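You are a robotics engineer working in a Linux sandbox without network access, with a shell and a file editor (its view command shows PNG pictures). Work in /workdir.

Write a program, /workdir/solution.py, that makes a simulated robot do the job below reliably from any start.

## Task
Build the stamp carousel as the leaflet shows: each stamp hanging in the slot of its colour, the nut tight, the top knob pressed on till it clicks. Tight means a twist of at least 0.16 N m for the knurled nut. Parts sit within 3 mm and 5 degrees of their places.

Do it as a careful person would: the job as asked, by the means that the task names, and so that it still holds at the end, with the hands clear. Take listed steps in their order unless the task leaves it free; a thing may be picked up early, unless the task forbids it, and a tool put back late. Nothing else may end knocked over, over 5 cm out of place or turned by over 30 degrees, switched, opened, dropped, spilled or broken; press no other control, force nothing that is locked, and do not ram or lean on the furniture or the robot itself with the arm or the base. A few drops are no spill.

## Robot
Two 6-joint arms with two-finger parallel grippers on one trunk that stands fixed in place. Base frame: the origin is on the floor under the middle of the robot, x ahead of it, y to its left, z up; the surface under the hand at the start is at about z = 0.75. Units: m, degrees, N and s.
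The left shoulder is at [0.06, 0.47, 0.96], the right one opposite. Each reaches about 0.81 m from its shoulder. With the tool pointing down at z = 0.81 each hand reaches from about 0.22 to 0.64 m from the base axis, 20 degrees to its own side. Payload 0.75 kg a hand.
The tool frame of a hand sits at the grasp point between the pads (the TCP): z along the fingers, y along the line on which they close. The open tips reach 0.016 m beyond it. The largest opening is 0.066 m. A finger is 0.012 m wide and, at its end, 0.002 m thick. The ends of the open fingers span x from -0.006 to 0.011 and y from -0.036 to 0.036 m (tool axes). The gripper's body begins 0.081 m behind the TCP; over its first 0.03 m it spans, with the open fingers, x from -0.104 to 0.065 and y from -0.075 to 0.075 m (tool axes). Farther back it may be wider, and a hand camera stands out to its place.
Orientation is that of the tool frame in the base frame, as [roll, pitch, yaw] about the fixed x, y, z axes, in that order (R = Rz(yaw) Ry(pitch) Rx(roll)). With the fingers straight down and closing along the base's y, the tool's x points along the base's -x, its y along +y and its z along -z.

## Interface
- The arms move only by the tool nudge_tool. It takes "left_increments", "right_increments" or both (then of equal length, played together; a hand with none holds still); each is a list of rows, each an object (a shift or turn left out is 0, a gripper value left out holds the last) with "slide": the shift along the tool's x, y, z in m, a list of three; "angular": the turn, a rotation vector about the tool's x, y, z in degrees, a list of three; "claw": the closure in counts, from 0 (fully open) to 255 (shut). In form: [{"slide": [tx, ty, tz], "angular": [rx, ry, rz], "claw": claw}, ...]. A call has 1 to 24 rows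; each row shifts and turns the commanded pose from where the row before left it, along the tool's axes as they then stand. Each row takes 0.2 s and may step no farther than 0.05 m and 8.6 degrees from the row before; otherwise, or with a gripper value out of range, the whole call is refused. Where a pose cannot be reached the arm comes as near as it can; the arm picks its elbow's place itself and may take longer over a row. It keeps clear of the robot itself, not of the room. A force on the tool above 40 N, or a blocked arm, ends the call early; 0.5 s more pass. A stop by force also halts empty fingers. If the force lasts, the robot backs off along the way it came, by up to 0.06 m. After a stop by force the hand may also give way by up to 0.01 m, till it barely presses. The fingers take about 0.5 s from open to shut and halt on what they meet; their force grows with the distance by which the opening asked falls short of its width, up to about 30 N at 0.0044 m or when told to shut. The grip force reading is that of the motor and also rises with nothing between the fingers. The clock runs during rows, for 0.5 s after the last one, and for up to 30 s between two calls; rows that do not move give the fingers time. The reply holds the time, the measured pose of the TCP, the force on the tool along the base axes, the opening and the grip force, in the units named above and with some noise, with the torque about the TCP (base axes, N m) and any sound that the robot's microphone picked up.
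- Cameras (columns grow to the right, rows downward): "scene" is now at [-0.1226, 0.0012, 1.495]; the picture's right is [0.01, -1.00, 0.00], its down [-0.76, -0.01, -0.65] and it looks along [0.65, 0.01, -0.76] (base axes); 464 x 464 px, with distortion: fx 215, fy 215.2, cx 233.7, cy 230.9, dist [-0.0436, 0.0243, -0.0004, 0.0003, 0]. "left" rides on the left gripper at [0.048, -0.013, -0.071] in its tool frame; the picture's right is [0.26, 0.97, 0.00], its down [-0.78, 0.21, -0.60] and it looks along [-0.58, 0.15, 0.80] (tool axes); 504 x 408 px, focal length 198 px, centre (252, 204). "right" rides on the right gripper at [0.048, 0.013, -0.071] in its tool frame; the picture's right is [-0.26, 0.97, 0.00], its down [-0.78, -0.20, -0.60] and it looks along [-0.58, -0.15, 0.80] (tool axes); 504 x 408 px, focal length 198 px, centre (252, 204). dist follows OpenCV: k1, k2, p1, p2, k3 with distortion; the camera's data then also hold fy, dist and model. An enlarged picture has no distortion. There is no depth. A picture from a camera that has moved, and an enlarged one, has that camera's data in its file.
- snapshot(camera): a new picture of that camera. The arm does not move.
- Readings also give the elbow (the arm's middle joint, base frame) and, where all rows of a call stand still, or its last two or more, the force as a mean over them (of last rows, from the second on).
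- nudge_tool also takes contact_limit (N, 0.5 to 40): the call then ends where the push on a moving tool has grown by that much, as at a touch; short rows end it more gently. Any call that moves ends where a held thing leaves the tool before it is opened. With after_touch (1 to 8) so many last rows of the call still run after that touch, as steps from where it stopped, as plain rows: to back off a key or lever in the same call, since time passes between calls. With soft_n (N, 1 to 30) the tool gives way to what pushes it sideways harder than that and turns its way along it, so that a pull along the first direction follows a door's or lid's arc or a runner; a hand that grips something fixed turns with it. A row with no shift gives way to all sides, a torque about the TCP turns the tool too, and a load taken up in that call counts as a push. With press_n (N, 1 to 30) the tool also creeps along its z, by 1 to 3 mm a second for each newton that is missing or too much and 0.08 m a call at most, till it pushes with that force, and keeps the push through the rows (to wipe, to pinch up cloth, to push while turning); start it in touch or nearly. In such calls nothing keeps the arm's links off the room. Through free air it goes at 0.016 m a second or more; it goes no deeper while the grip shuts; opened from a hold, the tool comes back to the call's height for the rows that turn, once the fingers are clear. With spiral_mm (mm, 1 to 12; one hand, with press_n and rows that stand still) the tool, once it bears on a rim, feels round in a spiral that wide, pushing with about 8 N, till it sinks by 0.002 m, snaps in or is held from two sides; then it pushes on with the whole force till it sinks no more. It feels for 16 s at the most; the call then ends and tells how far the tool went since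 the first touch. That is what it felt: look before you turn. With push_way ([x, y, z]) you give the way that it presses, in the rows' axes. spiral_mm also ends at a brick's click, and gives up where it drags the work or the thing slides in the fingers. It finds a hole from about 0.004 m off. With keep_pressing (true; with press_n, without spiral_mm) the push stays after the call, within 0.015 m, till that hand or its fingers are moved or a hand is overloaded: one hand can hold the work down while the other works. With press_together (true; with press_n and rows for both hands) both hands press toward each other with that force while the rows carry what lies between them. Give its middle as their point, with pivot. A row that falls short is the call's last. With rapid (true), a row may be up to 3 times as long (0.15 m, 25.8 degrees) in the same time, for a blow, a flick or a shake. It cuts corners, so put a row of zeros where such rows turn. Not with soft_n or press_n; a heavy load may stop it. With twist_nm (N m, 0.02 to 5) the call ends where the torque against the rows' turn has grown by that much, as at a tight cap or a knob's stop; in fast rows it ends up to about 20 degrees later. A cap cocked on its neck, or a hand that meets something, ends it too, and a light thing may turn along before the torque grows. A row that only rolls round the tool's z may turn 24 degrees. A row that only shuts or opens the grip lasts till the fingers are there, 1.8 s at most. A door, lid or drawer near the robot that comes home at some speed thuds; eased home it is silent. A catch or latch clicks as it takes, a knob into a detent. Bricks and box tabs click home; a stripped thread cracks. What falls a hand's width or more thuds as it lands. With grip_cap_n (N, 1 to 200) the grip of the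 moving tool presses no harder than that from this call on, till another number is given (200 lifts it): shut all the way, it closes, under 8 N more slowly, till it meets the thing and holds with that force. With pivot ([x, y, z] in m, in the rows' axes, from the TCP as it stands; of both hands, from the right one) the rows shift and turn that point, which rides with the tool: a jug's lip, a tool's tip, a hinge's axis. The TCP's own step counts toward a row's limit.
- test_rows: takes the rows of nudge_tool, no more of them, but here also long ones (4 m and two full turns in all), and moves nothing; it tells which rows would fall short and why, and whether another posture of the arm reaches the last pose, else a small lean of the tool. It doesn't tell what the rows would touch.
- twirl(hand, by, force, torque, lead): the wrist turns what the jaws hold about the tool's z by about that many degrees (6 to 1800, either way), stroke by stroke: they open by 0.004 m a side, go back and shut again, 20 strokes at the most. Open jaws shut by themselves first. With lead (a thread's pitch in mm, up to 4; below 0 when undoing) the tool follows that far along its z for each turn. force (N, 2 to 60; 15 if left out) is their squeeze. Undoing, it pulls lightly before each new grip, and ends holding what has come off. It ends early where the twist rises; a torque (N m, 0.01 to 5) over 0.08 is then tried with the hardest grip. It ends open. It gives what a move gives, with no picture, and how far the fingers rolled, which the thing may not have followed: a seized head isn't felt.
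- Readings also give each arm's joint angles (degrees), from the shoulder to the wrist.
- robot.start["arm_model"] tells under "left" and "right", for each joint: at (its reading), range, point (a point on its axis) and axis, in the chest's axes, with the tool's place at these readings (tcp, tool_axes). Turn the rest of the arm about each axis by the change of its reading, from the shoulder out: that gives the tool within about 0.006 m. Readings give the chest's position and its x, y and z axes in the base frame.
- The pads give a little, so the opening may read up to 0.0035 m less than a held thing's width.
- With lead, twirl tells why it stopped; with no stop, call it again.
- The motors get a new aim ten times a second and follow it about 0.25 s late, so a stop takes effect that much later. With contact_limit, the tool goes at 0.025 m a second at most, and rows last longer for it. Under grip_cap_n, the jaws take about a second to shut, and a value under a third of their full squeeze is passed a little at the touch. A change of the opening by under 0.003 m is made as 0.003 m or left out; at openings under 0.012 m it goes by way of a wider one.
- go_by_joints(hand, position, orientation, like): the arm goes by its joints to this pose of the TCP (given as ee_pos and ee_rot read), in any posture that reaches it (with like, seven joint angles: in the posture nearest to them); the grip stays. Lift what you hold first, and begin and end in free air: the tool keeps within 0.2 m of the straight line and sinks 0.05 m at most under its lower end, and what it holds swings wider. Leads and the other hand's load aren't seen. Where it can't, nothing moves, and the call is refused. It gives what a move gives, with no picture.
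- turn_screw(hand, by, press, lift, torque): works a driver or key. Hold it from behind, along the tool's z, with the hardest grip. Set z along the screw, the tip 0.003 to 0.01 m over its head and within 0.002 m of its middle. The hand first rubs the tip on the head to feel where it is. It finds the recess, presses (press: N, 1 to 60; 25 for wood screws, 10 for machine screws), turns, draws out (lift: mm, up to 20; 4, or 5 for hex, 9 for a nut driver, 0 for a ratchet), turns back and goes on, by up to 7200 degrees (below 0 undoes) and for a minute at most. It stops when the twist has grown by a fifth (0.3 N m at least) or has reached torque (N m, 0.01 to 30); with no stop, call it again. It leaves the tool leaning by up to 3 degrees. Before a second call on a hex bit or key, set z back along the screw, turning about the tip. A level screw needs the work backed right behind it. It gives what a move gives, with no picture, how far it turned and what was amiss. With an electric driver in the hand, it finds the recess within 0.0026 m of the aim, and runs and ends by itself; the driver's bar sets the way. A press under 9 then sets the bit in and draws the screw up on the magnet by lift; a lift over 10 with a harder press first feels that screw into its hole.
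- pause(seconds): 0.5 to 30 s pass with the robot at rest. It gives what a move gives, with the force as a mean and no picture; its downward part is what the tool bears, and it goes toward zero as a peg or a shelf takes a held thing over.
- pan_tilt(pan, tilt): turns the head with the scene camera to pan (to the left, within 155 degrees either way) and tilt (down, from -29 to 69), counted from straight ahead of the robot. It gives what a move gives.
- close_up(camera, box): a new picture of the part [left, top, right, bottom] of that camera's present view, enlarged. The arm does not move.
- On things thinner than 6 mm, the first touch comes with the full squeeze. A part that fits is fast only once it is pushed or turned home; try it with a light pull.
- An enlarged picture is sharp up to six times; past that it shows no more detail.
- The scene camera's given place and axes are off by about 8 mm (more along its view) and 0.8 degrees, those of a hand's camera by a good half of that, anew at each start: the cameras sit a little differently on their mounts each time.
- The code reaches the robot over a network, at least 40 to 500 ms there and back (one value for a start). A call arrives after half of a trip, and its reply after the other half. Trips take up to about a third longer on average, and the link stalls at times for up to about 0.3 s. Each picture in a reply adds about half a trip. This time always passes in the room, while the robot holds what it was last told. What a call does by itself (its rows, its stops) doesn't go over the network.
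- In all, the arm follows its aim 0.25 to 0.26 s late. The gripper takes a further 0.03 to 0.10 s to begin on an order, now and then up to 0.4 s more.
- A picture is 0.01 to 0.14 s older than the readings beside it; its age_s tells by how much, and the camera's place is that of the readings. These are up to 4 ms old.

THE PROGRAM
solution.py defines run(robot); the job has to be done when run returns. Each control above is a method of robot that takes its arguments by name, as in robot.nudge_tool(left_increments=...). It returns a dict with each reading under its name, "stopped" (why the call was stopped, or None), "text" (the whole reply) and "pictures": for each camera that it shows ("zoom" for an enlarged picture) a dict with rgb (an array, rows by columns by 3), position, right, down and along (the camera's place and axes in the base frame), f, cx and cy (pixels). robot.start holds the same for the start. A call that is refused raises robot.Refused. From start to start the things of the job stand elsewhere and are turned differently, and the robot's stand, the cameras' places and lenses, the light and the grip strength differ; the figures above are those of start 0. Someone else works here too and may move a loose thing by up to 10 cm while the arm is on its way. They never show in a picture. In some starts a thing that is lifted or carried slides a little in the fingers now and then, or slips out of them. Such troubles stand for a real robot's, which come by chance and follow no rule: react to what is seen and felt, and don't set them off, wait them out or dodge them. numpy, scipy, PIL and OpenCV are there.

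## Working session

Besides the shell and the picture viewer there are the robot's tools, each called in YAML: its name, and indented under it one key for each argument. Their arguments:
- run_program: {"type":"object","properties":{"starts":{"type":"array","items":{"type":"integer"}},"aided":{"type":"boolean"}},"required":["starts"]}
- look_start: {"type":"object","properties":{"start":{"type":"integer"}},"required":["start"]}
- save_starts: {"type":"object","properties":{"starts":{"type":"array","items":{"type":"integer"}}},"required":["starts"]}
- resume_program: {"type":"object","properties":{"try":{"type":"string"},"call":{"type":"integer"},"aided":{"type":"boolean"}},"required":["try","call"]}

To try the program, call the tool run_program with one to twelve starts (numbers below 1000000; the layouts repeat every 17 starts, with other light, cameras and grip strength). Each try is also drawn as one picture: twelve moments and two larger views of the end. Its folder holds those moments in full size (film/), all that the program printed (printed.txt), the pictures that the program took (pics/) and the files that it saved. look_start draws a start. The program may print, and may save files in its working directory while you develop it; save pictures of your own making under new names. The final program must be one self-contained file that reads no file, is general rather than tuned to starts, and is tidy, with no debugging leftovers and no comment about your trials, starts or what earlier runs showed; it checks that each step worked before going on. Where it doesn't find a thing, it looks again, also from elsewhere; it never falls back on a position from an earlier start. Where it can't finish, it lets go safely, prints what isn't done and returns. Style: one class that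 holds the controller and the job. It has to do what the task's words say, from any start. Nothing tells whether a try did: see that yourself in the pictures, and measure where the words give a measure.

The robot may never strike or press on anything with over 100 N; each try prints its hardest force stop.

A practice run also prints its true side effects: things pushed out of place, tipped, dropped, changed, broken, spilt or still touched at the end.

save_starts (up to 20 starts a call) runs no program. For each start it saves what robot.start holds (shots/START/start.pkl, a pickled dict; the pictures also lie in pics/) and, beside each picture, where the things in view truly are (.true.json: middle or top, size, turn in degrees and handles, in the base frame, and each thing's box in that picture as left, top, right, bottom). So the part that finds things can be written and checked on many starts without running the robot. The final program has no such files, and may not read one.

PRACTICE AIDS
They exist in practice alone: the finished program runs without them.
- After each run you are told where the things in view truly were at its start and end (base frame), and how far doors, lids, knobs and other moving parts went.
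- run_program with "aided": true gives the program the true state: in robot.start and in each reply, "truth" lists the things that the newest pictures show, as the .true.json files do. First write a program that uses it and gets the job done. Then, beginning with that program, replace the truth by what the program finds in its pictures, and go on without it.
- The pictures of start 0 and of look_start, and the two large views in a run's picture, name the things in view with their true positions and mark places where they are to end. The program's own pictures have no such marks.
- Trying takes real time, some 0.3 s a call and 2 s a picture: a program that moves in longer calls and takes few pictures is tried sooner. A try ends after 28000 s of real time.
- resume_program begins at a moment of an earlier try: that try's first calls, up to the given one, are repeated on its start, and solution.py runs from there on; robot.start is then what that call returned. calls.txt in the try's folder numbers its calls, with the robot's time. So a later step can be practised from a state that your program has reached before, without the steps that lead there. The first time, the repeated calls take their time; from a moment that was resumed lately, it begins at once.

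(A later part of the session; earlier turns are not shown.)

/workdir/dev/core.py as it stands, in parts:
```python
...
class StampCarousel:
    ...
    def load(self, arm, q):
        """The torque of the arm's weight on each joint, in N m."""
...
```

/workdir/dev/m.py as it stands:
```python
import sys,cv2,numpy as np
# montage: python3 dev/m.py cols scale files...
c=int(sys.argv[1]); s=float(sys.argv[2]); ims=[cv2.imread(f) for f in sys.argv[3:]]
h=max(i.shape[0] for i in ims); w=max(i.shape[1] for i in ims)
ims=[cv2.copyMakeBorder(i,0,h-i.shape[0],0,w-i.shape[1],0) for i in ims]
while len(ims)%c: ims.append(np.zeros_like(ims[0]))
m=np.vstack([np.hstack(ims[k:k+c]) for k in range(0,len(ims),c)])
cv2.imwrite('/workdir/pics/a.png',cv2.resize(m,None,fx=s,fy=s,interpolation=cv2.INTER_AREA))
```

```bash
cd /workdir/dev/src; cat 70_job*; cd ..; cat harness.py build.py e9.py e10.py L.sh ed.py
```

```text
    # ------------------------------------------------------------------ parts on the post

    def seat_of(self, name):
        """Where a part of the stack comes to rest."""
        below = self.STACK[:self.STACK.index(name)]
        return self.things["foot"].position + UP * (self.DOME * MM + sum(self.shapes[part].height for part in below))

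    def tip(self):
        return self.things["foot"].position + UP * self.shapes["foot"].height

    def shift_foot(self, shift):
        for name, thing in self.things.items():
            if name == "foot" or thing.place in ("post", "slot"):
                self.things[name] = self.moved(thing, shift * [1, 1, 0])

    def foot_stays(self):
        """Whether the scene camera shows the foot where it is thought to be; if not, its new place is noted."""
        parts = [self.things["foot"]] + [self.make_thing(name + " rim", self.seat_of(name)) for name in self.DISCS
                                         if self.things[name].place == "post"]
        view, step = self.look(self.head, self.middle(parts[0]), 0.19), 1.5 * MM
        shifts = self.grid(0.12, step).reshape(-1, 3)
        scores = np.mean([self.evidence(view, part, shifts, step) for part in parts], axis=0)
        if scores.max() < max(scores[np.linalg.norm(shifts, axis=1) < 5 * MM].max() + 0.06, 0.25):
            return True
        self.shift_foot(shifts[scores.argmax()])
        return False

    def worker(self, kind, source, point, least=0):
        """The arm for work at point(arm) and the tilt it needs: the one nearer the source, unless that has to tilt much."""
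        tilts = {arm.name: self.tilt_for(arm, kind, point(arm), least) for arm in self.arms}
        arm = self.nearer(source)
        if tilts[arm.name] > max(self.EASY_TILT, min(tilts.values()) + 6):
            arm = self.other(arm)
        return arm, tilts[arm.name]

    def find_tip(self, arm, tilt):
        """The top of the post as this arm's camera sees it from two sides."""
        views, post = [], self.make_thing("post", self.tip(), "foot")
        self.open_to(arm, self.OPENING)
        for aside in (0.02, -0.02):
            pose = self.pose(arm, post.position + UP * 0.03, self.bare(tilt, 16 * MM))
            self.travel(arm, self.within_reach(arm, self.shifted(pose, pose.rotation[:, 1] * aside)))
            views.append(self.close_look(arm, post))
        post = self.confirm(views, post)
        if post is None:
            raise RuntimeError("the post is not where it was")
        self.shift_foot(post.position - self.tip())
        return post.position

    def enter(self, arm, tip, depth):
        """Turns the held part down over the tip of the post, feeling around if it does not go on."""
        self.travel(arm, self.pose(arm, tip + UP * 8 * MM, arm.held, 15), margin=0.012)
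        if not self.foot_stays():
            raise RuntimeError("the foot has moved")
        around = [radius * np.array([np.cos(angle), np.sin(angle), 0]) for radius, count in ((0, 2), (1.2, 6), (2.4, 9))
                  for angle in np.arange(count) * 2 * np.pi / count]
        for offset in around:
            point = tip + offset * MM
            self.measure_hold(arm)
            self.move(arm, self.pose(arm, point + UP * 3 * MM, arm.held, 15), pace=4 * MM, tolerance=(0.5, 1.5))
            poses = [self.pose(arm, point + UP * height, arm.held, turn)
                     for height, turn in zip(np.linspace(2 * MM, -depth, 8), np.linspace(12, -15, 8))]
            self.follow(arm, poses)
            if self.measure_hold(arm).position[2] < tip[2] - depth / 2:
                return point
            self.move(arm, self.pose(arm, point + UP * 5 * MM, arm.held), pace=4 * MM)
        raise RuntimeError(f"the {arm.held.thing.name} does not go onto the post")

    def find_on_post(self, arm, name, tilt):
        """Looks for a part on the post, at its seat and above. Returns how far above its seat it is, or None."""
        thing, seat = self.things[name], self.seat_of(name)
        guess = Record(**{**vars(thing), "position": seat, "rotation": self.upright(thing.rotation)})
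        self.open_to(arm, self.OPENING)
        self.travel(arm, self.viewpoint(arm, self.middle(guess), max(tilt, 20), 0, 0.08, 0.018))
        view = self.close_look(arm, guess, 0.02)
        guesses = [self.search([view], self.moved(guess, UP * height), 2 * MM, yaws=self.yaws(guess))
                   for height in np.arange(0, min(self.tip()[2] - seat[2], 0.06) + 4 * MM, 2 * MM)]
        found = self.fit([view], max(guesses, key=lambda trial: trial.score), (1, 1, 3), (2, 2, 3 * (name in self.DISCS)))
        if found.quality < 0.4:
            thing.place = "lost"
            return None
        found.place, self.things[name] = "post", found
        return found.position[2] - seat[2]

    def bring(self, name, depth):
        """Fetches a part of the stack and starts it on the post. Returns the arm, its tilt and the post's tip."""
        self.ready(name)
        arm, tilt = self.worker(name, self.things[name].position, lambda arm: self.tip() + UP * 8 * MM)
        tip = self.find_tip(arm, tilt)
        self.fetch(arm, name, tilt)
        return arm, tilt, self.enter(arm, tip, depth)

    def height_on_post(self, name):
        """How far above its seat a part is that was last seen at the post, or None if it is not on it."""
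        thing = self.things[name]
        if np.hypot(*(thing.position - self.tip())[:2]) > 0.02:
            return None
        arm = self.nearer(self.tip())
        return self.find_on_post(arm, name, self.tilt_for(arm, thing.kind, self.seat_of(name)))

    def thread(self, name, stop=0.0):
        """Puts a part over the post and lets it down to its seat, or to stop metres above."""
        if name == "large disc":
            self.make_room(self.things["foot"].position, self.DISCS[name].rim * MM, name, self.right)
        height = self.height_on_post(name)
        if height is None or height > stop + 6 * MM:
            arm, tilt, tip = self.bring(name, 7 * MM)
            palm = (arm.held.point[2] + 0.074) / -arm.held.up[2]
            bottom = max(self.seat_of(name)[2] + (stop - 3 * MM if stop else MM), tip[2] - palm)
            self.move(arm, self.pose(arm, np.r_[tip[:2], bottom], arm.held), pace=6 * MM)
            self.release(arm, "post", max(tip[2] + 0.03 - bottom - self.shapes[name].height, 0.03))
            self.things[name].position = self.seat_of(name)
            height = self.find_on_post(arm, name, tilt)
        if height is None or height > stop + 6 * MM:
            raise RuntimeError(f"the {name} is not down on the post")

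    def twist(self, arm):
        """The torque with which the wrist turns the held part clockwise about the vertical."""
        axis = self.reading(arm)[1][:, 2]
        return np.dot(self.state[arm.name + "_torque"], axis) / axis[2]

    def stroke(self, arm, hold, point, first, last, push=0.0):
        turns = np.linspace(first, last, int(abs(last - first) / (4 if push else 8)) + 2)[1:]
        self.follow(arm, [self.pose(arm, point, hold, turn) for turn in turns], push=push)

    def tighten(self, name):
        """Puts the nut on and screws it down, stroke by stroke, until the wrist feels it go tight."""
        self.thread(name, self.THREAD * MM)
        arm, nut = self.nearer(self.tip()), self.things[name]
        sweep = 75 if self.tilt_for(arm, name, nut.position) == 0 else 45
        hold = self.grip(name, self.tilt_for(arm, name, nut.position, turn=sweep))
        self.open_to(arm, self.GRIPS[name][0] * MM + self.PLAY)
        self.travel(arm, self.within_reach(arm, self.pose(arm, nut.position + UP * 0.025, hold, sweep)))
        free = []
        for _ in range(int(self.THREAD / self.PITCH * 360 / sweep)):
            nut = self.things[name] = self.confirm([self.close_look(arm, nut)], nut, 2 * MM) or self.lose(nut)
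            self.move(arm, self.pose(arm, nut.position, hold, sweep), pace=5 * MM, tolerance=(0.8, 1.5))
            self.open_to(arm, 0)
            if not self.grips(arm, nut):
                raise RuntimeError("the fingers do not get hold of the nut")
            turn, rises = sweep, [0.0]
            while turn > -sweep and min(rises[-2:]) < self.TIGHT:
                step = min(7 if rises[-1] > self.TIGHT / 3 else 25, turn + sweep)
                self.stroke(arm, hold, nut.position, turn, turn - step, push=4)
                turn -= step
                free += [self.twist(arm)] * (len(free) < 12)
                rises.append(self.twist(arm) - min(np.median(free), 0.1))
            self.follow(arm, [self.present(arm, hold.point)], rest=1)
            self.open_to(arm, self.GRIPS[name][0] * MM + self.PLAY)
            if min(rises[-2:]) >= self.TIGHT:
                self.move(arm, self.within_reach(arm, self.shifted(self.present(arm, hold.point), UP * 0.03)))
                if nut.position[2] > self.seat_of(name)[2] + 4 * MM:
                    raise RuntimeError("the nut jams above its seat")
                return
            nut = self.moved(nut, -UP * self.PITCH * MM * sweep / 180)
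            self.stroke(arm, hold, nut.position, turn, sweep)
        raise RuntimeError("the nut does not go tight")

    def press_on(self, name):
        """Puts the knob on the post and presses harder and harder until it clicks."""
        arm, tilt, point = self.bring(name, 4 * MM)
        for push in (5, 10, 15, 20, 25, 30):
            self.follow(arm, [self.pose(arm, np.r_[point[:2], arm.held.thing.position[2]], arm.held)], rest=3, push=push)
            self.measure_hold(arm)
            if "click" in self.heard:
                break
        self.release(arm, "post", 0.04)
        self.find_on_post(arm, name, tilt)

    # ------------------------------------------------------------------ stamps

    def hanging(self, disc, slot, radius=None):
        """Where the base of a stamp is that hangs in a slot, at its seat or radius mm from the post."""
        return self.slot_point(disc, slot, radius or self.DISCS[disc.kind].seat) - UP * self.SHOULDER * MM

    def bearing_of(self, arm, disc, slot):
        """The angle in degrees from the side of the disc that faces the arm to a slot, anticlockwise."""
        way, front = self.hanging(disc, slot) - disc.position, arm.shoulder - disc.position
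        return np.angle(complex(*way[:2]) / complex(*front[:2]), deg=True)

    def turn_disc(self, disc):
        """Notes a new pose of a disc, and of the stamps that hang in it."""
        before, self.things[disc.name] = self.things[disc.name], disc
        turn = disc.rotation @ before.rotation.T
        for colour in self.DISCS[disc.name].colours:
            stamp = self.things[colour]
            if stamp.place == "slot":
                stamp.position, stamp.rotation = disc.position + turn @ (stamp.position - before.position), disc.rotation

    def measure_disc(self, view, name):
        disc = self.confirm([view], self.things[name], tilt=2)
        if disc is None:
            raise RuntimeError(f"the {name} is not in its place")
        self.name_slots([view], disc)
        self.turn_disc(disc)
        return disc

    def check_slots(self, arm, name, tilt):
        """Looks at a disc from above. Returns the slots whose stamps are missing or off their seats."""
        centre, colours = self.things[name].position, self.DISCS[name].colours
        front = self.unit((arm.shoulder - centre) * [1, 1, 0])
        self.open_to(arm, self.OPENING)
        for turn in (0, 35):
            self.travel(arm, self.viewpoint(arm, centre + front * 0.025, tilt, turn, 0.1, 0.02))
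            view = self.close_look(arm, self.things[name], 0.012)
            disc, missed = self.measure_disc(view, name), []
            for slot, colour in enumerate(colours):
                if self.things[colour].place in ("slot", "lost") and abs(self.bearing_of(arm, disc, slot)) < 100:
                    stamp = self.make_thing("stamp", self.hanging(disc, slot), colour, "slot")
                    stamp.rotation = disc.rotation
                    outward = self.unit(self.hanging(disc, slot, 100) - stamp.position)
                    guesses = [self.search([view], self.moved(stamp, outward * out * MM), 2 * MM) for out in range(0, 16, 3)]
                    stamp = self.fit([view], max(guesses, key=lambda guess: guess.score), (2, 2, 0.5))
                    if stamp.quality - self.mismatch([view], stamp) > 0.35:
                        self.things[colour] = stamp
                    elif self.things[colour].place == "slot":
                        missed.append(self.things[colour])
            if not missed:
                break
        for stamp in missed:
            stamp.place = "lost"
        return [slot for slot, colour in enumerate(colours) if self.things[colour].place != "slot"
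                or np.hypot(*(self.things[colour].position - self.hanging(disc, slot))[:2]) > 2 * MM]

    def swing(self, arm, disc, slot, angle):
        """Takes the held stamp to the end of its slot, turns the disc with it by angle degrees and sets it down."""
        seat, poses, turned = self.DISCS[disc.name].seat, [], Record(**vars(disc))
        self.move(arm, self.pose(arm, self.hanging(disc, slot, seat - 1) + UP * self.LIFT, arm.held), pace=3 * MM)
        for share in np.linspace(0, 1, int(abs(angle) / 6) + 2):
            turned.rotation = disc.rotation @ self.spin(UP * angle * DEG * share)
            poses.append(self.pose(arm, self.hanging(turned, slot, seat - 0.7) + UP * self.LIFT, arm.held))
        self.follow(arm, poses, rest=1)
        self.turn_disc(turned)
        self.move(arm, self.shifted(poses[-1], -UP * (self.LIFT + MM)), pace=2 * MM)
        self.release(arm, "slot", 0.03)
        self.things[self.DISCS[disc.name].colours[slot]].position = self.hanging(turned, slot)

    def slide_in(self, arm, name, slot, tilt):
        """Fetches a slot's stamp and brings its neck into the mouth of the slot."""
        model = self.DISCS[name]
        colour = model.colours[slot]
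        self.make_room(self.hanging(self.things[name], slot, model.rim + 20), self.shapes["stamp"].radius + 2 * MM, colour, arm)
        self.fetch(arm, colour, tilt)

        def at(radius):
            return self.pose(arm, self.hanging(self.things[name], slot, radius) + UP * self.LIFT, arm.held)

        for _ in range(3):
            self.travel(arm, self.shifted(at(model.rim + 20), UP * 0.045), margin=0.01)
            self.measure_disc(self.close_look(arm, self.things[name]), name)
            if abs(self.bearing_of(arm, self.things[name], slot)) > 60:
                raise RuntimeError(f"the {name} has turned")
            self.measure_hold(arm)
            self.move(arm, at(model.rim + 20))
            self.move(arm, at(model.rim + 8), pace=5 * MM, tolerance=(0.8, 2))
            self.move(arm, at(model.rim - 6), pace=3 * MM)
            if np.hypot(*(self.measure_hold(arm).position - self.things[name].position)[:2]) < (model.rim - 2) * MM:
                return
            self.move(arm, at(model.rim + 20), pace=5 * MM)
        raise RuntimeError(f"the {colour} stamp does not go into its slot")

    def hang(self, name):
        """Sees to the open slot that is nearest to the arm. Returns whether all six stamps are on their seats."""
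        model, centre = self.DISCS[name], self.seat_of(name) + UP * (self.PLATE - self.SHOULDER) * MM + UP * self.LIFT
        arm, tilt = self.worker("stamp", self.stock, lambda arm: centre + self.unit(
            (arm.shoulder - centre) * [1, 1, 0]) * 0.75 * model.seat * MM, least=8)
        open_slots = self.check_slots(arm, name, tilt)
        if not open_slots:
            return True
        bearings = [self.bearing_of(arm, self.things[name], slot) for slot in range(6)]
        slot = min(open_slots, key=lambda slot: abs(bearings[slot]))
        rest = [other for other in open_slots if other != slot]
        if abs(bearings[slot]) > 42:
            rest, way = [slot], np.sign(bearings[slot])
            slot = max((other for other in range(6) if abs(bearings[other]) <= 42), key=lambda other: way * bearings[other])
        if self.things[model.colours[slot]].place == "slot":
            self.pick(arm, model.colours[slot], tilt, 3 * MM)
        else:
            self.slide_in(arm, name, slot, tilt)
        disc, angle = self.things[name], 0
        if rest:
            ahead = min((((other - slot + 2.5) % 6 - 2.5) for other in rest), key=abs)
            angle = -np.sign(ahead) * 30 - self.bearing_of(arm, disc, slot)
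        self.swing(arm, disc, slot, angle)
        return False

    def make_room(self, centre, radius, spared, taker):
        """Moves aside the loose parts that reach into a circle at the height of the hanging stamps."""
        for name in list(self.things):
            if self.things[name].place == "desk" and name not in ("foot", spared):
                x, y, reach, top = self.obstacles(set(self.things) - {name})[1:].T
                if np.any((np.hypot(x - centre[0], y - centre[1]) < reach + radius + 4 * MM) & (top > max(centre[2], 0.776) - 4 * MM)):
                    self.shift_aside(name, taker, 8)

    # ------------------------------------------------------------------ the job

    def recover(self):
        """Empties the hands safely after a step has gone wrong."""
        for arm in self.arms:
            if arm.held:
                self.empty(arm)
            elif self.tool(arm)[0][2] < self.tip()[2] + 0.03:
                self.open_to(arm, min(arm.width + self.PLAY, self.OPENING) if arm.width > 0.01 else 0.03)
                self.move(arm, self.within_reach(arm, self.shifted(self.present(arm, np.zeros(3)), UP * 0.04)))
        for arm in self.arms:
            self.park(arm)
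        self.foot_stays()

    def empty(self, arm):
        """Leaves the held part on the post or in a slot if it is there, and else on a free spot of the desk."""
        thing = arm.held.thing
        aside = np.hypot(*(thing.position - self.tip())[:2])
        discs = [self.things[name] for name, model in self.DISCS.items() if thing.name in model.colours]
        if not self.grips(arm, thing):
            self.release(arm, "lost", 0.04)
        elif aside < 5 * MM and thing.position[2] < self.tip()[2] - 3 * MM:
            self.release(arm, "lost", self.tip()[2] + 0.03 - thing.position[2])
        elif discs and aside < (self.DISCS[discs[0].name].rim - 3) * MM and thing.position[2] < discs[0].position[2]:
            self.release(arm, "slot", 0.03)
        else:
            if discs and thing.position[2] < discs[0].position[2] and aside < (self.DISCS[discs[0].name].rim + 19) * MM:
                outward = self.unit((thing.position - self.tip()) * [1, 1, 0])
                self.move(arm, self.shifted(self.present(arm, arm.held.point), outward * 0.022))
            tilt = int(np.degrees(np.arctan2(-arm.held.up[0], -arm.held.up[2])))
            spot = self.free_spot(thing, 0.7 * arm.shoulder[1], [(arm, np.clip(tilt, 0, 30))])
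            self.put_down(arm, spot[:2], None if -10 < tilt < 45 else 0)

    def attempt(self, step, name, tries=7):
        """Runs a step, and again after putting things right whenever it goes wrong."""
        for left in range(tries, 0, -1):
            try:
                if left < tries:
                    self.recover()
                return step(name)
            except (RuntimeError, self.robot.Refused) as trouble:
                self.note(trouble)
                if left == 1:
                    raise

    @staticmethod
    def note(trouble):
        print(f"Trouble: {trouble}.")

    def fill(self, name):
        if not any(self.attempt(self.hang, name) for _ in range(20)):
            raise RuntimeError(f"the stamps do not stay in the {name}")

    def prepare(self, _):
        for arm in self.arms:
            self.anchor(arm)
        self.calibrate()
        self.find_small_parts()

    def work(self):
        """Goes through the leaflet's steps, and says which of them are left if one cannot be done."""
        steps = [("find", self.prepare, "parts"), ("thread", self.thread, "short sleeve"), ("thread", self.thread, "large disc"),
                 ("fill", self.fill, "large disc"), ("thread", self.thread, "long sleeve"), ("thread", self.thread, "small disc"),
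                 ("fill", self.fill, "small disc"), ("thread", self.thread, "washer"), ("tighten", self.tighten, "nut"),
                 ("press on", self.press_on, "knob")]
        try:
            for verb, step, name in steps[self.done:]:
                self.attempt(step, name, 1 if verb in ("fill", "find") else 7)
                self.done += 1
        except (RuntimeError, self.robot.Refused):
            print("Not done:", "; ".join(f"{verb} the {name}" for verb, _, name in steps[self.done:]))
        for arm in self.arms:
            self.park(arm)

import pickle as _pk, time as _time, os as _os, traceback as _tb, glob as _glob
np.set_printoptions(suppress=True,precision=1,linewidth=200)
class Logged:
    """dev only: logs every call"""
    def __init__(s,robot):
        s.r=robot; s.start=robot.start; s.Refused=robot.Refused; s.n=0; s.f=open('calls.pkl','wb'); s.put('start',{},robot.start)
    def put(s,name,kw,r):
        d={k:v for k,v in r.items() if k!='pictures'}
        d['pictures']={c:{k:(cv2.imencode('.png',v)[1] if k=='rgb' else v) for k,v in p.items()} for c,p in r.get('pictures',{}).items()}
        _pk.dump((name,kw,d),s.f); s.f.flush()
    def __getattr__(s,name):
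        def f(**kw):
            s.n+=1
            try: r=getattr(s.r,name)(**kw)
            except s.Refused as e:
                _pk.dump((name,kw,{'refused':str(e)}),s.f); log('REFUSED',name,e); raise
            s.put(name,kw,r)
            x=[l for l in r['text'].split('\n') if not l.startswith(('clock','left_','right_','chest','head','left joints','right joints','pictures'))]
            if x and name not in('snapshot','close_up'): log('TEXT',name,x)
            return r
        return f
_L={}
def log(*a):
    with open('log.txt','a') as f: print(_L['r'].n if 'r' in _L else 0,*a,file=f)
def _overlay(J,view,things,tag):
    im=(255*(view.rgb/255.)**.7).astype(np.uint8)
    for t in things:
        P,_=J.contour(view,t); ok=J.visible(view,t,P)
        for (u,v),o in zip(J.project(view,P),ok):
            if 0<=u<im.shape[1] and 0<=v<im.shape[0]: im[int(v),int(u)]=(0,255,0) if o else (255,0,0)
    cv2.putText(im,'%d %s'%(_L['r'].n,tag),(4,14),0,.5,(255,255,0)); _os.makedirs('dbg',exist_ok=True); cv2.imwrite('dbg/%04d_%s.jpg'%(_L['r'].n,tag.replace(' ','_')),im[...,::-1],[1,92])
def lean(R): return np.degrees(R[:2,2])
class Dev(StampCarousel):
    seen=[]
    def look(s,*a,**k):
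        s.last=super().look(*a,**k); s.seen=s.seen[-20:] if len(s.seen)>60 and 0 else s.seen; s.seen.append(s.last); s.seen[:-4]=[None]*len(s.seen[:-4]); return s.last
    def confirm(s,views,thing,*a,**k):
        f=super().confirm(views,thing,*a,**k)
        log('confirm',thing.name,*(('q%.2f'%f.quality,(f.position-thing.position)/MM,lean(f.rotation),'yaw %.1f'%np.degrees(s.angle_of(f.rotation@thing.rotation.T)[2])) if f else ('NONE',)))
        for i,v in enumerate(views[-2:]): _overlay(s,v,[f or thing],'confirm%d %s'%(i,thing.name))
        return f
    def inspect(s,g):
        n=len(s.seen); f=super().inspect(g); V=s.seen[n:]
        log('inspect',g.name,s.middle(g)/MM,*(('q%.2f m%.2f'%(f.quality,f.quality-s.mismatch(V,f)),s.middle(f)/MM,f.position[2]/MM//.1/10,'axis',f.rotation[:,2]*100) if f else ('NONE',)))
        for i,v in enumerate(V): _overlay(s,v,[f or g],'inspect%d %s'%(i,g.name))
        return f
    def check_colour(s,view,t):
        names=[n for n,x in s.things.items() if x.kind=='stamp']; c=s.unlike(s.shade([view],t),names); o=np.argsort(c)
        log('colour',t.name,'%.2f'%c[names.index(t.name)],[(names[k],round(c[k],2)) for k in o[:2]].__repr__().replace('np.float64','')); return super().check_colour(view,t)
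    def measure_hold(s,arm):
        h=arm.held; p,u=h.point.copy(),h.up.copy()
        try: f=super().measure_hold(arm); log('hold',arm.name,f.name,'q%.2f'%f.quality,'w%.1f'%(arm.width/MM),h.point/MM,'d',(h.point-p)/MM,np.degrees(np.cross(u,h.up))); return f
        finally: _overlay(s,s.last,[h.thing],'hold '+h.thing.name)
    def settle(s,arm,pose,tol):
        n=_L['r'].n; m=s.miss(arm,pose); r=super().settle(arm,pose,tol); log('  settle',m/MM,'->',s.miss(arm,pose)/MM,_L['r'].n-n); return r
    def move(s,arm,pose,*a,**k):
        r=super().move(arm,pose,*a,**k)
        if not k.get('tolerance'): log('  move',pose.point/MM,s.miss(arm,pose)/MM,'F',np.array(s.state[arm.name+'_ft_force']))
        return r
    def pick(s,arm,name,tilt,*a,**k): log('PICK',arm.name,name,tilt,s.things[name].position/MM); return super().pick(arm,name,tilt,*a,**k)
    def save(s,tag=''):
        for v in s.survey: v.maps={}
        d={k:v for k,v in vars(s).items() if k not in('robot','shapes','last','seen')}
        sv=d.pop('survey'); _pk.dump(d,open('state_%04d.pkl'%(_L['r'].n),'wb')); log('SAVE',tag,'t=%.0f cpu=%.0f'%(s.state['clock'],_time.process_time()))
def begin(robot,state=None):
    r=_L['r']=Logged(robot)
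    if state is None: return Dev(r)
    J=Dev.__new__(Dev); vars(J).update(_pk.load(open(state,'rb'))); J.robot=r; J.failed_grasps=[]; J.survey=[]; J.shapes={k:J.make_shape(k) for k in J.PARTS}; r.n=int(state[-8:-4]); return J
def _wrap(name,fmt=lambda r:''):
    def f(s,*a,**k):
        log('>'+name,*[(x.name if hasattr(x,'name') else (x/MM if isinstance(x,np.ndarray) else x)) for x in a if not isinstance(x,(list,)) and not callable(x) and (hasattr(x,'name') or not isinstance(x,Record))])
        r=getattr(StampCarousel,name)(s,*a,**k); t=fmt(r)
        if t!='': log('<'+name,t)
        return r
    setattr(Dev,name,f)
for _n in('find','stand_up','shift_aside','put_down','slide_in','swing','recover','empty','enter','scan'): _wrap(_n)
_wrap('find_on_post',lambda r:'none' if r is None else '%.1f'%(r/MM)); _wrap('foot_stays',str); _wrap('check_slots',str); _wrap('find_tip',lambda r:str(r/MM)); _wrap('free_spot',lambda r:str(r/MM))
def _attempt(s,step,name,*a):
    if s.things: s.save('before %s %s'%(step.__name__,name))
    return StampCarousel.attempt(s,step,name,*a)
Dev.attempt=_attempt
def _note(s,t): log('TROUBLE',t,'|',' '.join('%s:%d'%(f.name,f.lineno) for f in _tb.extract_tb(t.__traceback__)[1:] if f.name!='f'))
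Dev.note=_note
def _twist(s,arm): r=StampCarousel.twist(s,arm); log('   twist %.2f roll %.0f'%(r,np.degrees(arm.q[5]))); return r
Dev.twist=_twist
def _fop(s,arm,name,tilt):
    r=StampCarousel.find_on_post(s,arm,name,tilt); t=s.things[name]; log('on_post',name,'none' if r is None else '%.1f'%(r/MM),'q%.2f'%t.quality,lean(t.rotation)); _overlay(s,s.last,[t],'post '+name); return r
Dev.find_on_post=_fop
def _cs(s,arm,name,tilt):
    r=StampCarousel.check_slots(s,arm,name,tilt); d=s.things[name]; C=s.DISCS[name].colours; H=[(k,s.things[c]) for k,c in enumerate(C) if s.things[c].place=='slot']
    log('slots',arm.name,tilt,r,[(t.name,int(s.bearing_of(arm,d,k)),round(float(t.quality),2),round(float(np.hypot(*(t.position-s.hanging(d,k))[:2])/MM),1)) for k,t in H]); _overlay(s,s.last,[d]+[t for k,t in H],'slots'); return r
Dev.check_slots=_cs
def main(robot,state=None):
    J=begin(robot,state)
    try: J.work()
    except Exception: log('CRASH',_tb.format_exc()); print('CRASH',_tb.format_exc()[-300:])
    J.save('end'); _overlay(J,J.look(J.head,J.tip()-UP*.08,.11),[],'end')
import glob,sys
def source(): return ''.join(open(f).read() for f in sorted(glob.glob('/workdir/dev/src/[0-9]*.py')))
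def load():
    open('/workdir/dev/core.py','w').write(source()); sys.path.insert(0,'/workdir/dev'); import core; return core
if __name__=='__main__':
    s=source()
    if len(sys.argv)>1: s+='\n'+open('/workdir/dev/harness.py').read()+'\n'+open(sys.argv[1]).read()
    compile(s,'solution.py','exec'); open('/workdir/solution.py','w').write(s); print(len(s.splitlines()),'lines')
def run(robot): main(robot)
def run(robot):
    J=begin(robot,'/workdir/runs/021_start33/state_0450.pkl'); J.heard=''; J.stock=np.array([.35,-.15,.755])
    log({n:(t.place,t.position/MM) for n,t in J.things.items()})
    J.things['knob'].place='lost'
    J.attempt(J.press_on,'knob',1)
    J.save('end')
#!/bin/bash
# L.sh run from to
awk -v a=${2:-0} -v b=${3:-99999} '$1+0>=a && $1+0<=b' runs/$1/log.txt | sed 's/  */ /g' | cut -c1-${4:-170}
import re
def sub(f,a,b):
    f='/workdir/dev/src/'+f; s=open(f).read(); assert s.count(a)==1,(f,a,s.count(a)); open(f,'w').write(s.replace(a,b))
def method(f,name,new):
    """replace a whole method (decorator included)"""
    f='/workdir/dev/src/'+f; s=open(f).read()
    m=re.search(r'(    @staticmethod\n)?    def %s\(.*?\n(?=\n    (def |@static|# -----)|\Z)'%name,s,re.S); assert m,name
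    open(f,'w').write(s[:m.start()]+new.lstrip('\n')+s[m.end()+(0 if new.strip() else 1):])
```

```bash
cd /workdir; dev/L.sh 028_start33 | tail -40; ls runs/028_start33/dbg
```

```text
450 {'large disc': ('post', array([417.9, 105.8, 804. ])), 'small disc': ('post', array([417.9, 105.8, 874. ])), 'foot': ('desk', array([417.9, 105.8, 750.2])), 'orange':
450 SAVE before press_on knob t=960 cpu=0
450 >find knob
456 inspect knob [225.8 16.9 768. ] NONE
456 >scan [ 157.9 -133.1] [375.8 166.9]
478 inspect knob [380.4 -44. 763. ] q0.60 m0.53 [370.9 -29.7 765.5] 754.3 axis [ 49.1 -14.3 85.9]
478 >stand_up knob
0456_inspect0_knob.jpg
0456_inspect1_knob.jpg
0478_inspect0_knob.jpg
0478_inspect1_knob.jpg
```

```bash
cd /workdir; python3 dev/m.py 2 1 runs/028_start33/dbg/0478*; cat runs/028_start33/printed.txt | tail -20; python3 - <<'E'
import json,glob
for f in glob.glob('/workdir/shots/33/*.true.json')+glob.glob('/workdir/shots/33/pics/*.true.json')+glob.glob('/workdir/shots/16/pics/*.true.json'):
    d=json.load(open(f))
    for t in (d if isinstance(d,list) else d.get('things',[])):
        if 'knob' in str(t.get('name')): print(f,t)
E
```

```text
  File "solution.py", line 1898, in _attempt
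    return StampCarousel.attempt(s,step,name,*a)
           ~~~~~~~~~~~~~~~~~~~~~^^^^^^^^^^^^^^^^
  File "solution.py", line 1783, in attempt
    return step(name)
  File "solution.py", line 1610, in press_on
    arm, tilt, point = self.bring(name, 4 * MM)
                       ~~~~~~~~~~^^^^^^^^^^^^^^
  File "solution.py", line 1536, in bring
    self.ready(name)
    ~~~~~~~~~~^^^^^^
  File "solution.py", line 1424, in ready
    self.stand_up(name)
    ~~~~~~~~~~~~~^^^^^^
  File "solution.py", line 1890, in f
    r=getattr(StampCarousel,name)(s,*a,**k); t=fmt(r)
  File "solution.py", line 1407, in stand_up
    spot = self.free_spot(thing, 0.85 * arm.shoulder[1], [(arm, int(ending))] + [(arm, -35 if skew > 0 else 45)] * lays)
                                                                                ~~~~~~~~~~~~~~~~~~~~~~~~~~~~~~~~~^~~~~~
TypeError: can't multiply sequence by non-int of type 'numpy.bool'
/workdir/shots/16/pics/000_scene.true.json {'name': 'knob stamp', 'centre': [0.355, -0.213, 0.781], 'size': [0.028, 0.028, 0.052], 'yaw': -90.0, 'tilt': 0, 'foot_top_z': [0.755, 0.807], 'box': [305, 217, 316, 230]}
/workdir/shots/16/pics/000_scene.true.json {'name': 'knob stamp', 'centre': [0.297, -0.045, 0.781], 'size': [0.028, 0.028, 0.052], 'yaw': -53.0, 'tilt': 0, 'foot_top_z': [0.755, 0.807], 'box': [258, 227, 266, 240]}
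/workdir/shots/16/pics/000_scene.true.json {'name': 'knob stamp', 'centre': [0.395, -0.149, 0.781], 'size': [0.028, 0.028, 0.052], 'yaw': -91.0, 'tilt': 0, 'foot_top_z': [0.755, 0.807], 'box': [287, 206, 297, 219]}
/workdir/shots/16/pics/000_scene.true.json {'name': 'knob stamp', 'centre': [0.237, -0.003, 0.776], 'size': [0.028, 0.028, 0.052], 'yaw': -112.0, 'tilt': 0, 'foot_top_z': [0.75, 0.802], 'box': [245, 242, 253, 255]}
/workdir/shots/16/pics/000_scene.true.json {'name': 'knob stamp', 'centre': [0.297, -0.213, 0.781], 'size': [0.028, 0.028, 0.052], 'yaw': 58.0, 'tilt': 0, 'foot_top_z': [0.755, 0.807], 'box': [306, 231, 316, 244]}
/workdir/shots/16/pics/000_scene.true.json {'name': 'knob stamp', 'centre': [0.413, -0.045, 0.781], 'size': [0.028, 0.028, 0.052], 'yaw': 95.0, 'tilt': 0, 'foot_top_z': [0.755, 0.807], 'box': [259, 199, 268, 213]}
/workdir/shots/16/pics/000_scene.true.json {'name': 'knob stamp', 'centre': [0.297, -0.157, 0.781], 'size': [0.028, 0.028, 0.052], 'yaw': -90.0, 'tilt': 0, 'foot_top_z': [0.755, 0.807], 'box': [289, 229, 300, 243]}
/workdir/shots/16/pics/000_scene.true.json {'name': 'knob stamp', 'centre': [0.413, -0.101, 0.781], 'size': [0.028, 0.028, 0.052], 'yaw': -53.0, 'tilt': 0, 'foot_top_z': [0.755, 0.807], 'box': [274, 201, 283, 214]}
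/workdir/shots/16/pics/000_scene.true.json {'name': 'knob stamp', 'centre': [0.355, -0.045, 0.781], 'size': [0.028, 0.028, 0.052], 'yaw': -16.0, 'tilt': 0, 'foot_top_z': [0.755, 0.807], 'box': [259, 213, 267, 226]}
/workdir/shots/16/pics/000_scene.true.json {'name': 'knob stamp', 'centre': [0.413, -0.213, 0.781], 'size': [0.028, 0.028, 0.052], 'yaw': 21.0, 'tilt': 0, 'foot_top_z': [0.755, 0.807], 'box': [304, 204, 314, 217]}
/workdir/shots/16/pics/000_scene.true.json {'name': 'knob stamp', 'centre': [0.357, -0.314, 0.781], 'size': [0.028, 0.028, 0.052], 'yaw': -82.0, 'tilt': 0, 'foot_top_z': [0.755, 0.807], 'box': [333, 218, 344, 232]}
/workdir/shots/16/pics/000_right.true.json {'name': 'knob stamp', 'centre': [0.355, -0.213, 0.781], 'size': [0.028, 0.028, 0.052], 'yaw': -90.0, 'tilt': 0, 'foot_top_z': [0.755, 0.807], 'box': [207, 158, 223, 179]}
/workdir/shots/16/pics/000_right.true.json {'name': 'knob stamp', 'centre': [0.297, -0.045, 0.781], 'size': [0.028, 0.028, 0.052], 'yaw': -53.0, 'tilt': 0, 'foot_top_z': [0.755, 0.807], 'box': [285, 100, 306, 121]}
/workdir/shots/16/pics/000_right.true.json {'name': 'knob stamp', 'centre': [0.395, -0.149, 0.781], 'size': [0.028, 0.028, 0.052], 'yaw': -91.0, 'tilt': 0, 'foot_top_z': [0.755, 0.807], 'box': [245, 167, 259, 189]}
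/workdir/shots/16/pics/000_right.true.json {'name': 'knob stamp', 'centre': [0.237, -0.003, 0.776], 'size': [0.028, 0.028, 0.052], 'yaw': -112.0, 'tilt': 0, 'foot_top_z': [0.75, 0.802], 'box': [304, 49, 329, 71]}
/workdir/shots/16/pics/000_right.true.json {'name': 'knob stamp', 'centre': [0.297, -0.213, 0.781], 'size': [0.028, 0.028, 0.052], 'yaw': 58.0, 'tilt': 0, 'foot_top_z': [0.755, 0.807], 'box': [193, 129, 212, 150]}
/workdir/shots/16/pics/000_right.true.json {'name': 'knob stamp', 'centre': [0.413, -0.045, 0.781], 'size': [0.028, 0.028, 0.052], 'yaw': 95.0, 'tilt': 0, 'foot_top_z': [0.755, 0.807], 'box': [296, 162, 314, 184]}
/workdir/shots/16/pics/000_right.true.json {'name': 'knob stamp', 'centre': [0.297, -0.157, 0.781], 'size': [0.028, 0.028, 0.052], 'yaw': -90.0, 'tilt': 0, 'foot_top_z': [0.755, 0.807], 'box': [224, 120, 241, 141]}
/workdir/shots/16/pics/000_right.true.json {'name': 'knob stamp', 'centre': [0.413, -0.101, 0.781], 'size': [0.028, 0.028, 0.052], 'yaw': -53.0, 'tilt': 0, 'foot_top_z': [0.755, 0.807], 'box': [270, 169, 284, 191]}
/workdir/shots/16/pics/000_right.true.json {'name': 'knob stamp', 'centre': [0.355, -0.045, 0.781], 'size': [0.028, 0.028, 0.052], 'yaw': -16.0, 'tilt': 0, 'foot_top_z': [0.755, 0.807], 'box': [291, 134, 310, 155]}
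/workdir/shots/16/pics/000_right.true.json {'name': 'knob stamp', 'centre': [0.413, -0.213, 0.781], 'size': [0.028, 0.028, 0.052], 'yaw': 21.0, 'tilt': 0, 'foot_top_z': [0.755, 0.807], 'box': [218, 182, 233, 204]}
/workdir/shots/16/pics/000_right.true.json {'name': 'knob stamp', 'centre': [0.357, -0.314, 0.781], 'size': [0.028, 0.028, 0.052], 'yaw': -82.0, 'tilt': 0, 'foot_top_z': [0.755, 0.807], 'box': [161, 171, 179, 188]}
/workdir/shots/16/pics/000_left.true.json {'name': 'knob stamp', 'centre': [0.355, -0.213, 0.781], 'size': [0.028, 0.028, 0.052], 'yaw': -90.0, 'tilt': 0, 'foot_top_z': [0.755, 0.807]}
/workdir/shots/16/pics/000_left.true.json {'name': 'knob stamp', 'centre': [0.297, -0.045, 0.781], 'size': [0.028, 0.028, 0.052], 'yaw': -53.0, 'tilt': 0, 'foot_top_z': [0.755, 0.807], 'box': [80, 10, 126, 42]}
/workdir/shots/16/pics/000_left.true.json {'name': 'knob stamp', 'centre': [0.395, -0.149, 0.781], 'size': [0.028, 0.028, 0.052], 'yaw': -91.0, 'tilt': 0, 'foot_top_z': [0.755, 0.807], 'box': [8, 77, 60, 103]}
/workdir/shots/16/pics/000_left.true.json {'name': 'knob stamp', 'centre': [0.237, -0.003, 0.776], 'size': [0.028, 0.028, 0.052], 'yaw': -112.0, 'tilt': 0, 'foot_top_z': [0.75, 0.802]}
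/workdir/shots/16/pics/000_left.true.json {'name': 'knob stamp', 'centre': [0.297, -0.213, 0.781], 'size': [0.028, 0.028, 0.052], 'yaw': 58.0, 'tilt': 0, 'foot_top_z': [0.755, 0.807]}
/workdir/shots/16/pics/000_left.true.json {'name': 'knob stamp', 'centre': [0.413, -0.045, 0.781], 'size': [0.028, 0.028, 0.052], 'yaw': 95.0, 'tilt': 0, 'foot_top_z': [0.755, 0.807], 'box': [100, 110, 134, 136]}
/workdir/shots/16/pics/000_left.true.json {'name': 'knob stamp', 'centre': [0.297, -0.157, 0.781], 'size': [0.028, 0.028, 0.052], 'yaw': -90.0, 'tilt': 0, 'foot_top_z': [0.755, 0.807], 'box': [0, 0, 25, 12]}
/workdir/shots/16/pics/000_left.true.json {'name': 'knob stamp', 'centre': [0.413, -0.101, 0.781], 'size': [0.028, 0.028, 0.052], 'yaw': -53.0, 'tilt': 0, 'foot_top_z': [0.755, 0.807], 'box': [55, 100, 97, 126]}
/workdir/shots/16/pics/000_left.true.json {'name': 'knob stamp', 'centre': [0.355, -0.045, 0.781], 'size': [0.028, 0.028, 0.052], 'yaw': -16.0, 'tilt': 0, 'foot_top_z': [0.755, 0.807], 'box': [91, 68, 130, 93]}
/workdir/shots/16/pics/000_left.true.json {'name': 'knob stamp', 'centre': [0.413, -0.213, 0.781], 'size': [0.028, 0.028, 0.052], 'yaw': 21.0, 'tilt': 0, 'foot_top_z': [0.755, 0.807], 'box': [0, 78, 14, 100]}
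/workdir/shots/16/pics/000_left.true.json {'name': 'knob stamp', 'centre': [0.357, -0.314, 0.781], 'size': [0.028, 0.028, 0.052], 'yaw': -82.0, 'tilt': 0, 'foot_top_z': [0.755, 0.807]}
```

View /workdir/pics/a.png

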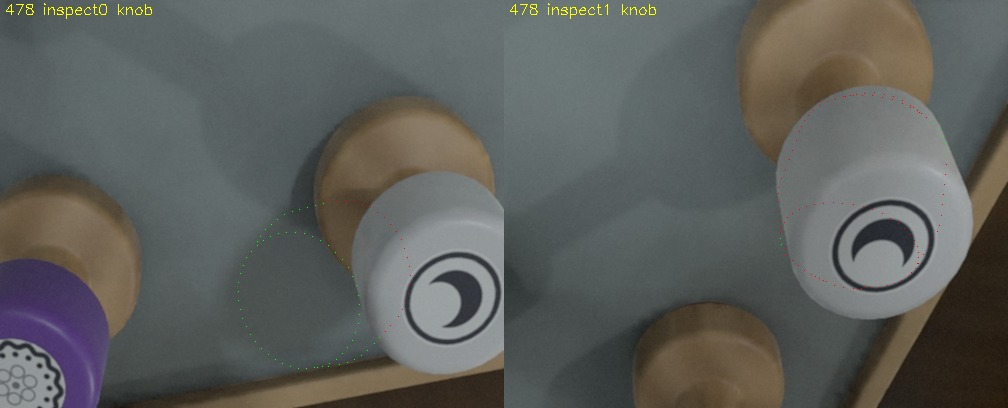

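```bash
cd /workdir; cat dev/off.py; ls runs/028_start33/pics | head -30; cat dev/m.py
```

```text
import sys,pickle,time,json,glob; sys.path.insert(0,'/workdir/dev')
import build; core=build.load()
from core import *
from PIL import Image
np.set_printoptions(suppress=True,precision=2,linewidth=220)
def old(run):
    """job and views from an early exploration run"""
    L=pickle.load(open(run+'/log.pkl','rb')); st=dict(L[0][2]); st['pictures']={}
    for c in('left','right','scene'):
        p=json.load(open(f'{run}/pics/000_{c}.json')); p={k:(np.array(v) if isinstance(v,list) else v) for k,v in p.items()}; p['rgb']=np.array(Image.open(f'{run}/pics/000_{c}.png').convert('RGB')); st['pictures'][c]=p
    J=StampCarousel(Record(start=st)); V={}; T={}
    for l in L[1:]:
        for t in l[2].get('truth',[]): T[tuple(t['centre'])]=t
        if 'left_ee_pos' in l[2]:
            J.state=l[2]; [J.read(a) for a in J.arms]
        if l[0] in('snapshot','close_up'):
            p=dict(list(l[6].values())[0]); p['rgb']=np.array(Image.open(run+'/'+l[4]+'.png'))
            V[l[4]]=J.make_view({'left':J.left,'right':J.right,'scene':J.head}[l[1]['camera']],p)
    return J,V,list(T.values())
def draw(J,view,things,scale=1,gain=1.0,col=None):
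    im=cv2.resize(np.clip(255*(view.rgb/255.)**gain,0,255).astype(np.uint8),None,fx=scale,fy=scale,interpolation=cv2.INTER_CUBIC)
    for t in things:
        P,_=J.contour(view,t); ok=J.in_sight(view,P); uv=J.project(view,P)*scale
        for (u,v),o in zip(uv,ok):
            if 0<=u<im.shape[1] and 0<=v<im.shape[0]: im[int(v):int(v)+1,int(u):int(u)+1]=(col or (0,255,0)) if o else (255,0,0)
        if ok.any() and getattr(t,'tag',None): u,v=uv[ok].min(0); cv2.putText(im,t.tag,(int(u),int(v)-2),0,.35,(255,255,0))
    return im
def sheet(ims,cols,f='/workdir/pics/a.png'):
    h=max(i.shape[0] for i in ims); w=max(i.shape[1] for i in ims); o=np.zeros((h*((len(ims)+cols-1)//cols),w*cols,3),np.uint8)
    for k,i in enumerate(ims): o[k//cols*h:k//cols*h+i.shape[0],k%cols*w:k%cols*w+i.shape[1]]=i
    Image.fromarray(o).save(f)
def calls(run):
    out=[]; f=open(run+'/calls.pkl','rb')
    while True:
        try: out.append(pickle.load(f))
        except EOFError: return out
def decode(r):
    r=dict(r); r['pictures']={c:{k:(cv2.imdecode(v,cv2.IMREAD_UNCHANGED) if k=='rgb' else v) for k,v in p.items()} for c,p in r.get('pictures',{}).items()}
    return r
def replay(run):
    L=calls(run); J=StampCarousel(Record(start=decode(L[0][2]))); V=[]; T={}
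    for i,(n,kw,r) in enumerate(L[1:]):
        for t in r.get('truth',[]): T[tuple(t['centre'])]=t
        if 'left_ee_pos' in r: J.state=r; [J.read(a) for a in J.arms]
        if n in('snapshot','close_up') and 'refused' not in r:
            V.append(J.make_view({'left':J.left,'right':J.right,'scene':J.head}[kw['camera']],list(decode(r)['pictures'].values())[0])); V[-1].n=i+1; V[-1].zoom=n=='close_up'
    return J,V,list(T.values())
def crop(J,view,point,size,things=(),px=250,gain=.8):
    d=(point-view.position)@view.rotation[:,2]; r=size*view.f/d; c=J.project(view,point); k=px/(2*r)
    M=np.array([[k,0,px/2-k*(c[0]-.5)-.5],[0,k,px/2-k*(c[1]-.5)-.5]])
    im=cv2.warpAffine(view.rgb,M,(px,px),flags=cv2.INTER_CUBIC); im=(255*(im/255.)**gain).astype(np.uint8)
    for t in things:
        P,_=J.contour(view,t); ok=J.in_sight(view,P); uv=(J.project(view,P)-c)*k+px/2
        for (u,v),o in zip(uv,ok):
            if 0<=u<px and 0<=v<px: im[int(v),int(u)]=(0,255,0) if o else (255,0,0)
    return im
def best_views(J,V,point,n):
    W=[v for v in V if J.in_sight(v,point[None])[0]]
    return sorted(W,key=lambda v:np.linalg.norm(point-v.position)/v.f)[:n]
def calibrated(run):
    J,V,T=replay(run); E,things,marks=pickle.load(open(run+'/cal.pkl','rb'))
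    for a,e in zip(J.arms+[J.head],E): a.errors=e
    for v in V: J.place_camera(v)
    J.things=things
    for m in marks:
        if m.kind=='cap': m.owner.position=m.position-UP*.052
    return J,V,T,marks
def resumed(run,state):
    """job with the calibration and things of a checkpoint, and all views of the run"""
    J,V,T=replay(run); d=pickle.load(open(f'{run}/state_{state:04d}.pkl','rb'))
    for a,b in zip(J.arms+[J.head],d['arms']+[d['head']]): a.errors=b.errors
    for v in V: J.place_camera(v)
    J.things=d['things']; return J,V,T
508_zoom.json
508_zoom.png
512_zoom.json
512_zoom.png
514_zoom.json
514_zoom.png
517_zoom.json
517_zoom.png
518_zoom.json
518_zoom.png
519_zoom.json
519_zoom.png
520_zoom.json
520_zoom.png
522_zoom.json
522_zoom.png
524_zoom.json
524_zoom.png
527_zoom.json
527_zoom.png
529_zoom.json
529_zoom.png
535_zoom.json
535_zoom.png
537_zoom.json
537_zoom.png
import sys,cv2,numpy as np
# montage: python3 dev/m.py cols scale files...
c=int(sys.argv[1]); s=float(sys.argv[2]); ims=[cv2.imread(f) for f in sys.argv[3:]]
h=max(i.shape[0] for i in ims); w=max(i.shape[1] for i in ims)
ims=[cv2.copyMakeBorder(i,0,h-i.shape[0],0,w-i.shape[1],0) for i in ims]
while len(ims)%c: ims.append(np.zeros_like(ims[0]))
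m=np.vstack([np.hstack(ims[k:k+c]) for k in range(0,len(ims),c)])
cv2.imwrite('/workdir/pics/a.png',cv2.resize(m,None,fx=s,fy=s,interpolation=cv2.INTER_AREA))
```

```bash
cd /workdir; P=runs/028_start33/pics; python3 dev/m.py 4 0.8 $P/517_zoom.png $P/518_zoom.png $P/519_zoom.png $P/520_zoom.png $P/522_zoom.png $P/524_zoom.png $P/527_zoom.png $P/529_zoom.png; ls runs/021_start33 | head -30
```

```text
calls.pkl
calls.txt
dbg
film
film.png
log.txt
pics
printed.txt
solution.py
state_0450.pkl
```

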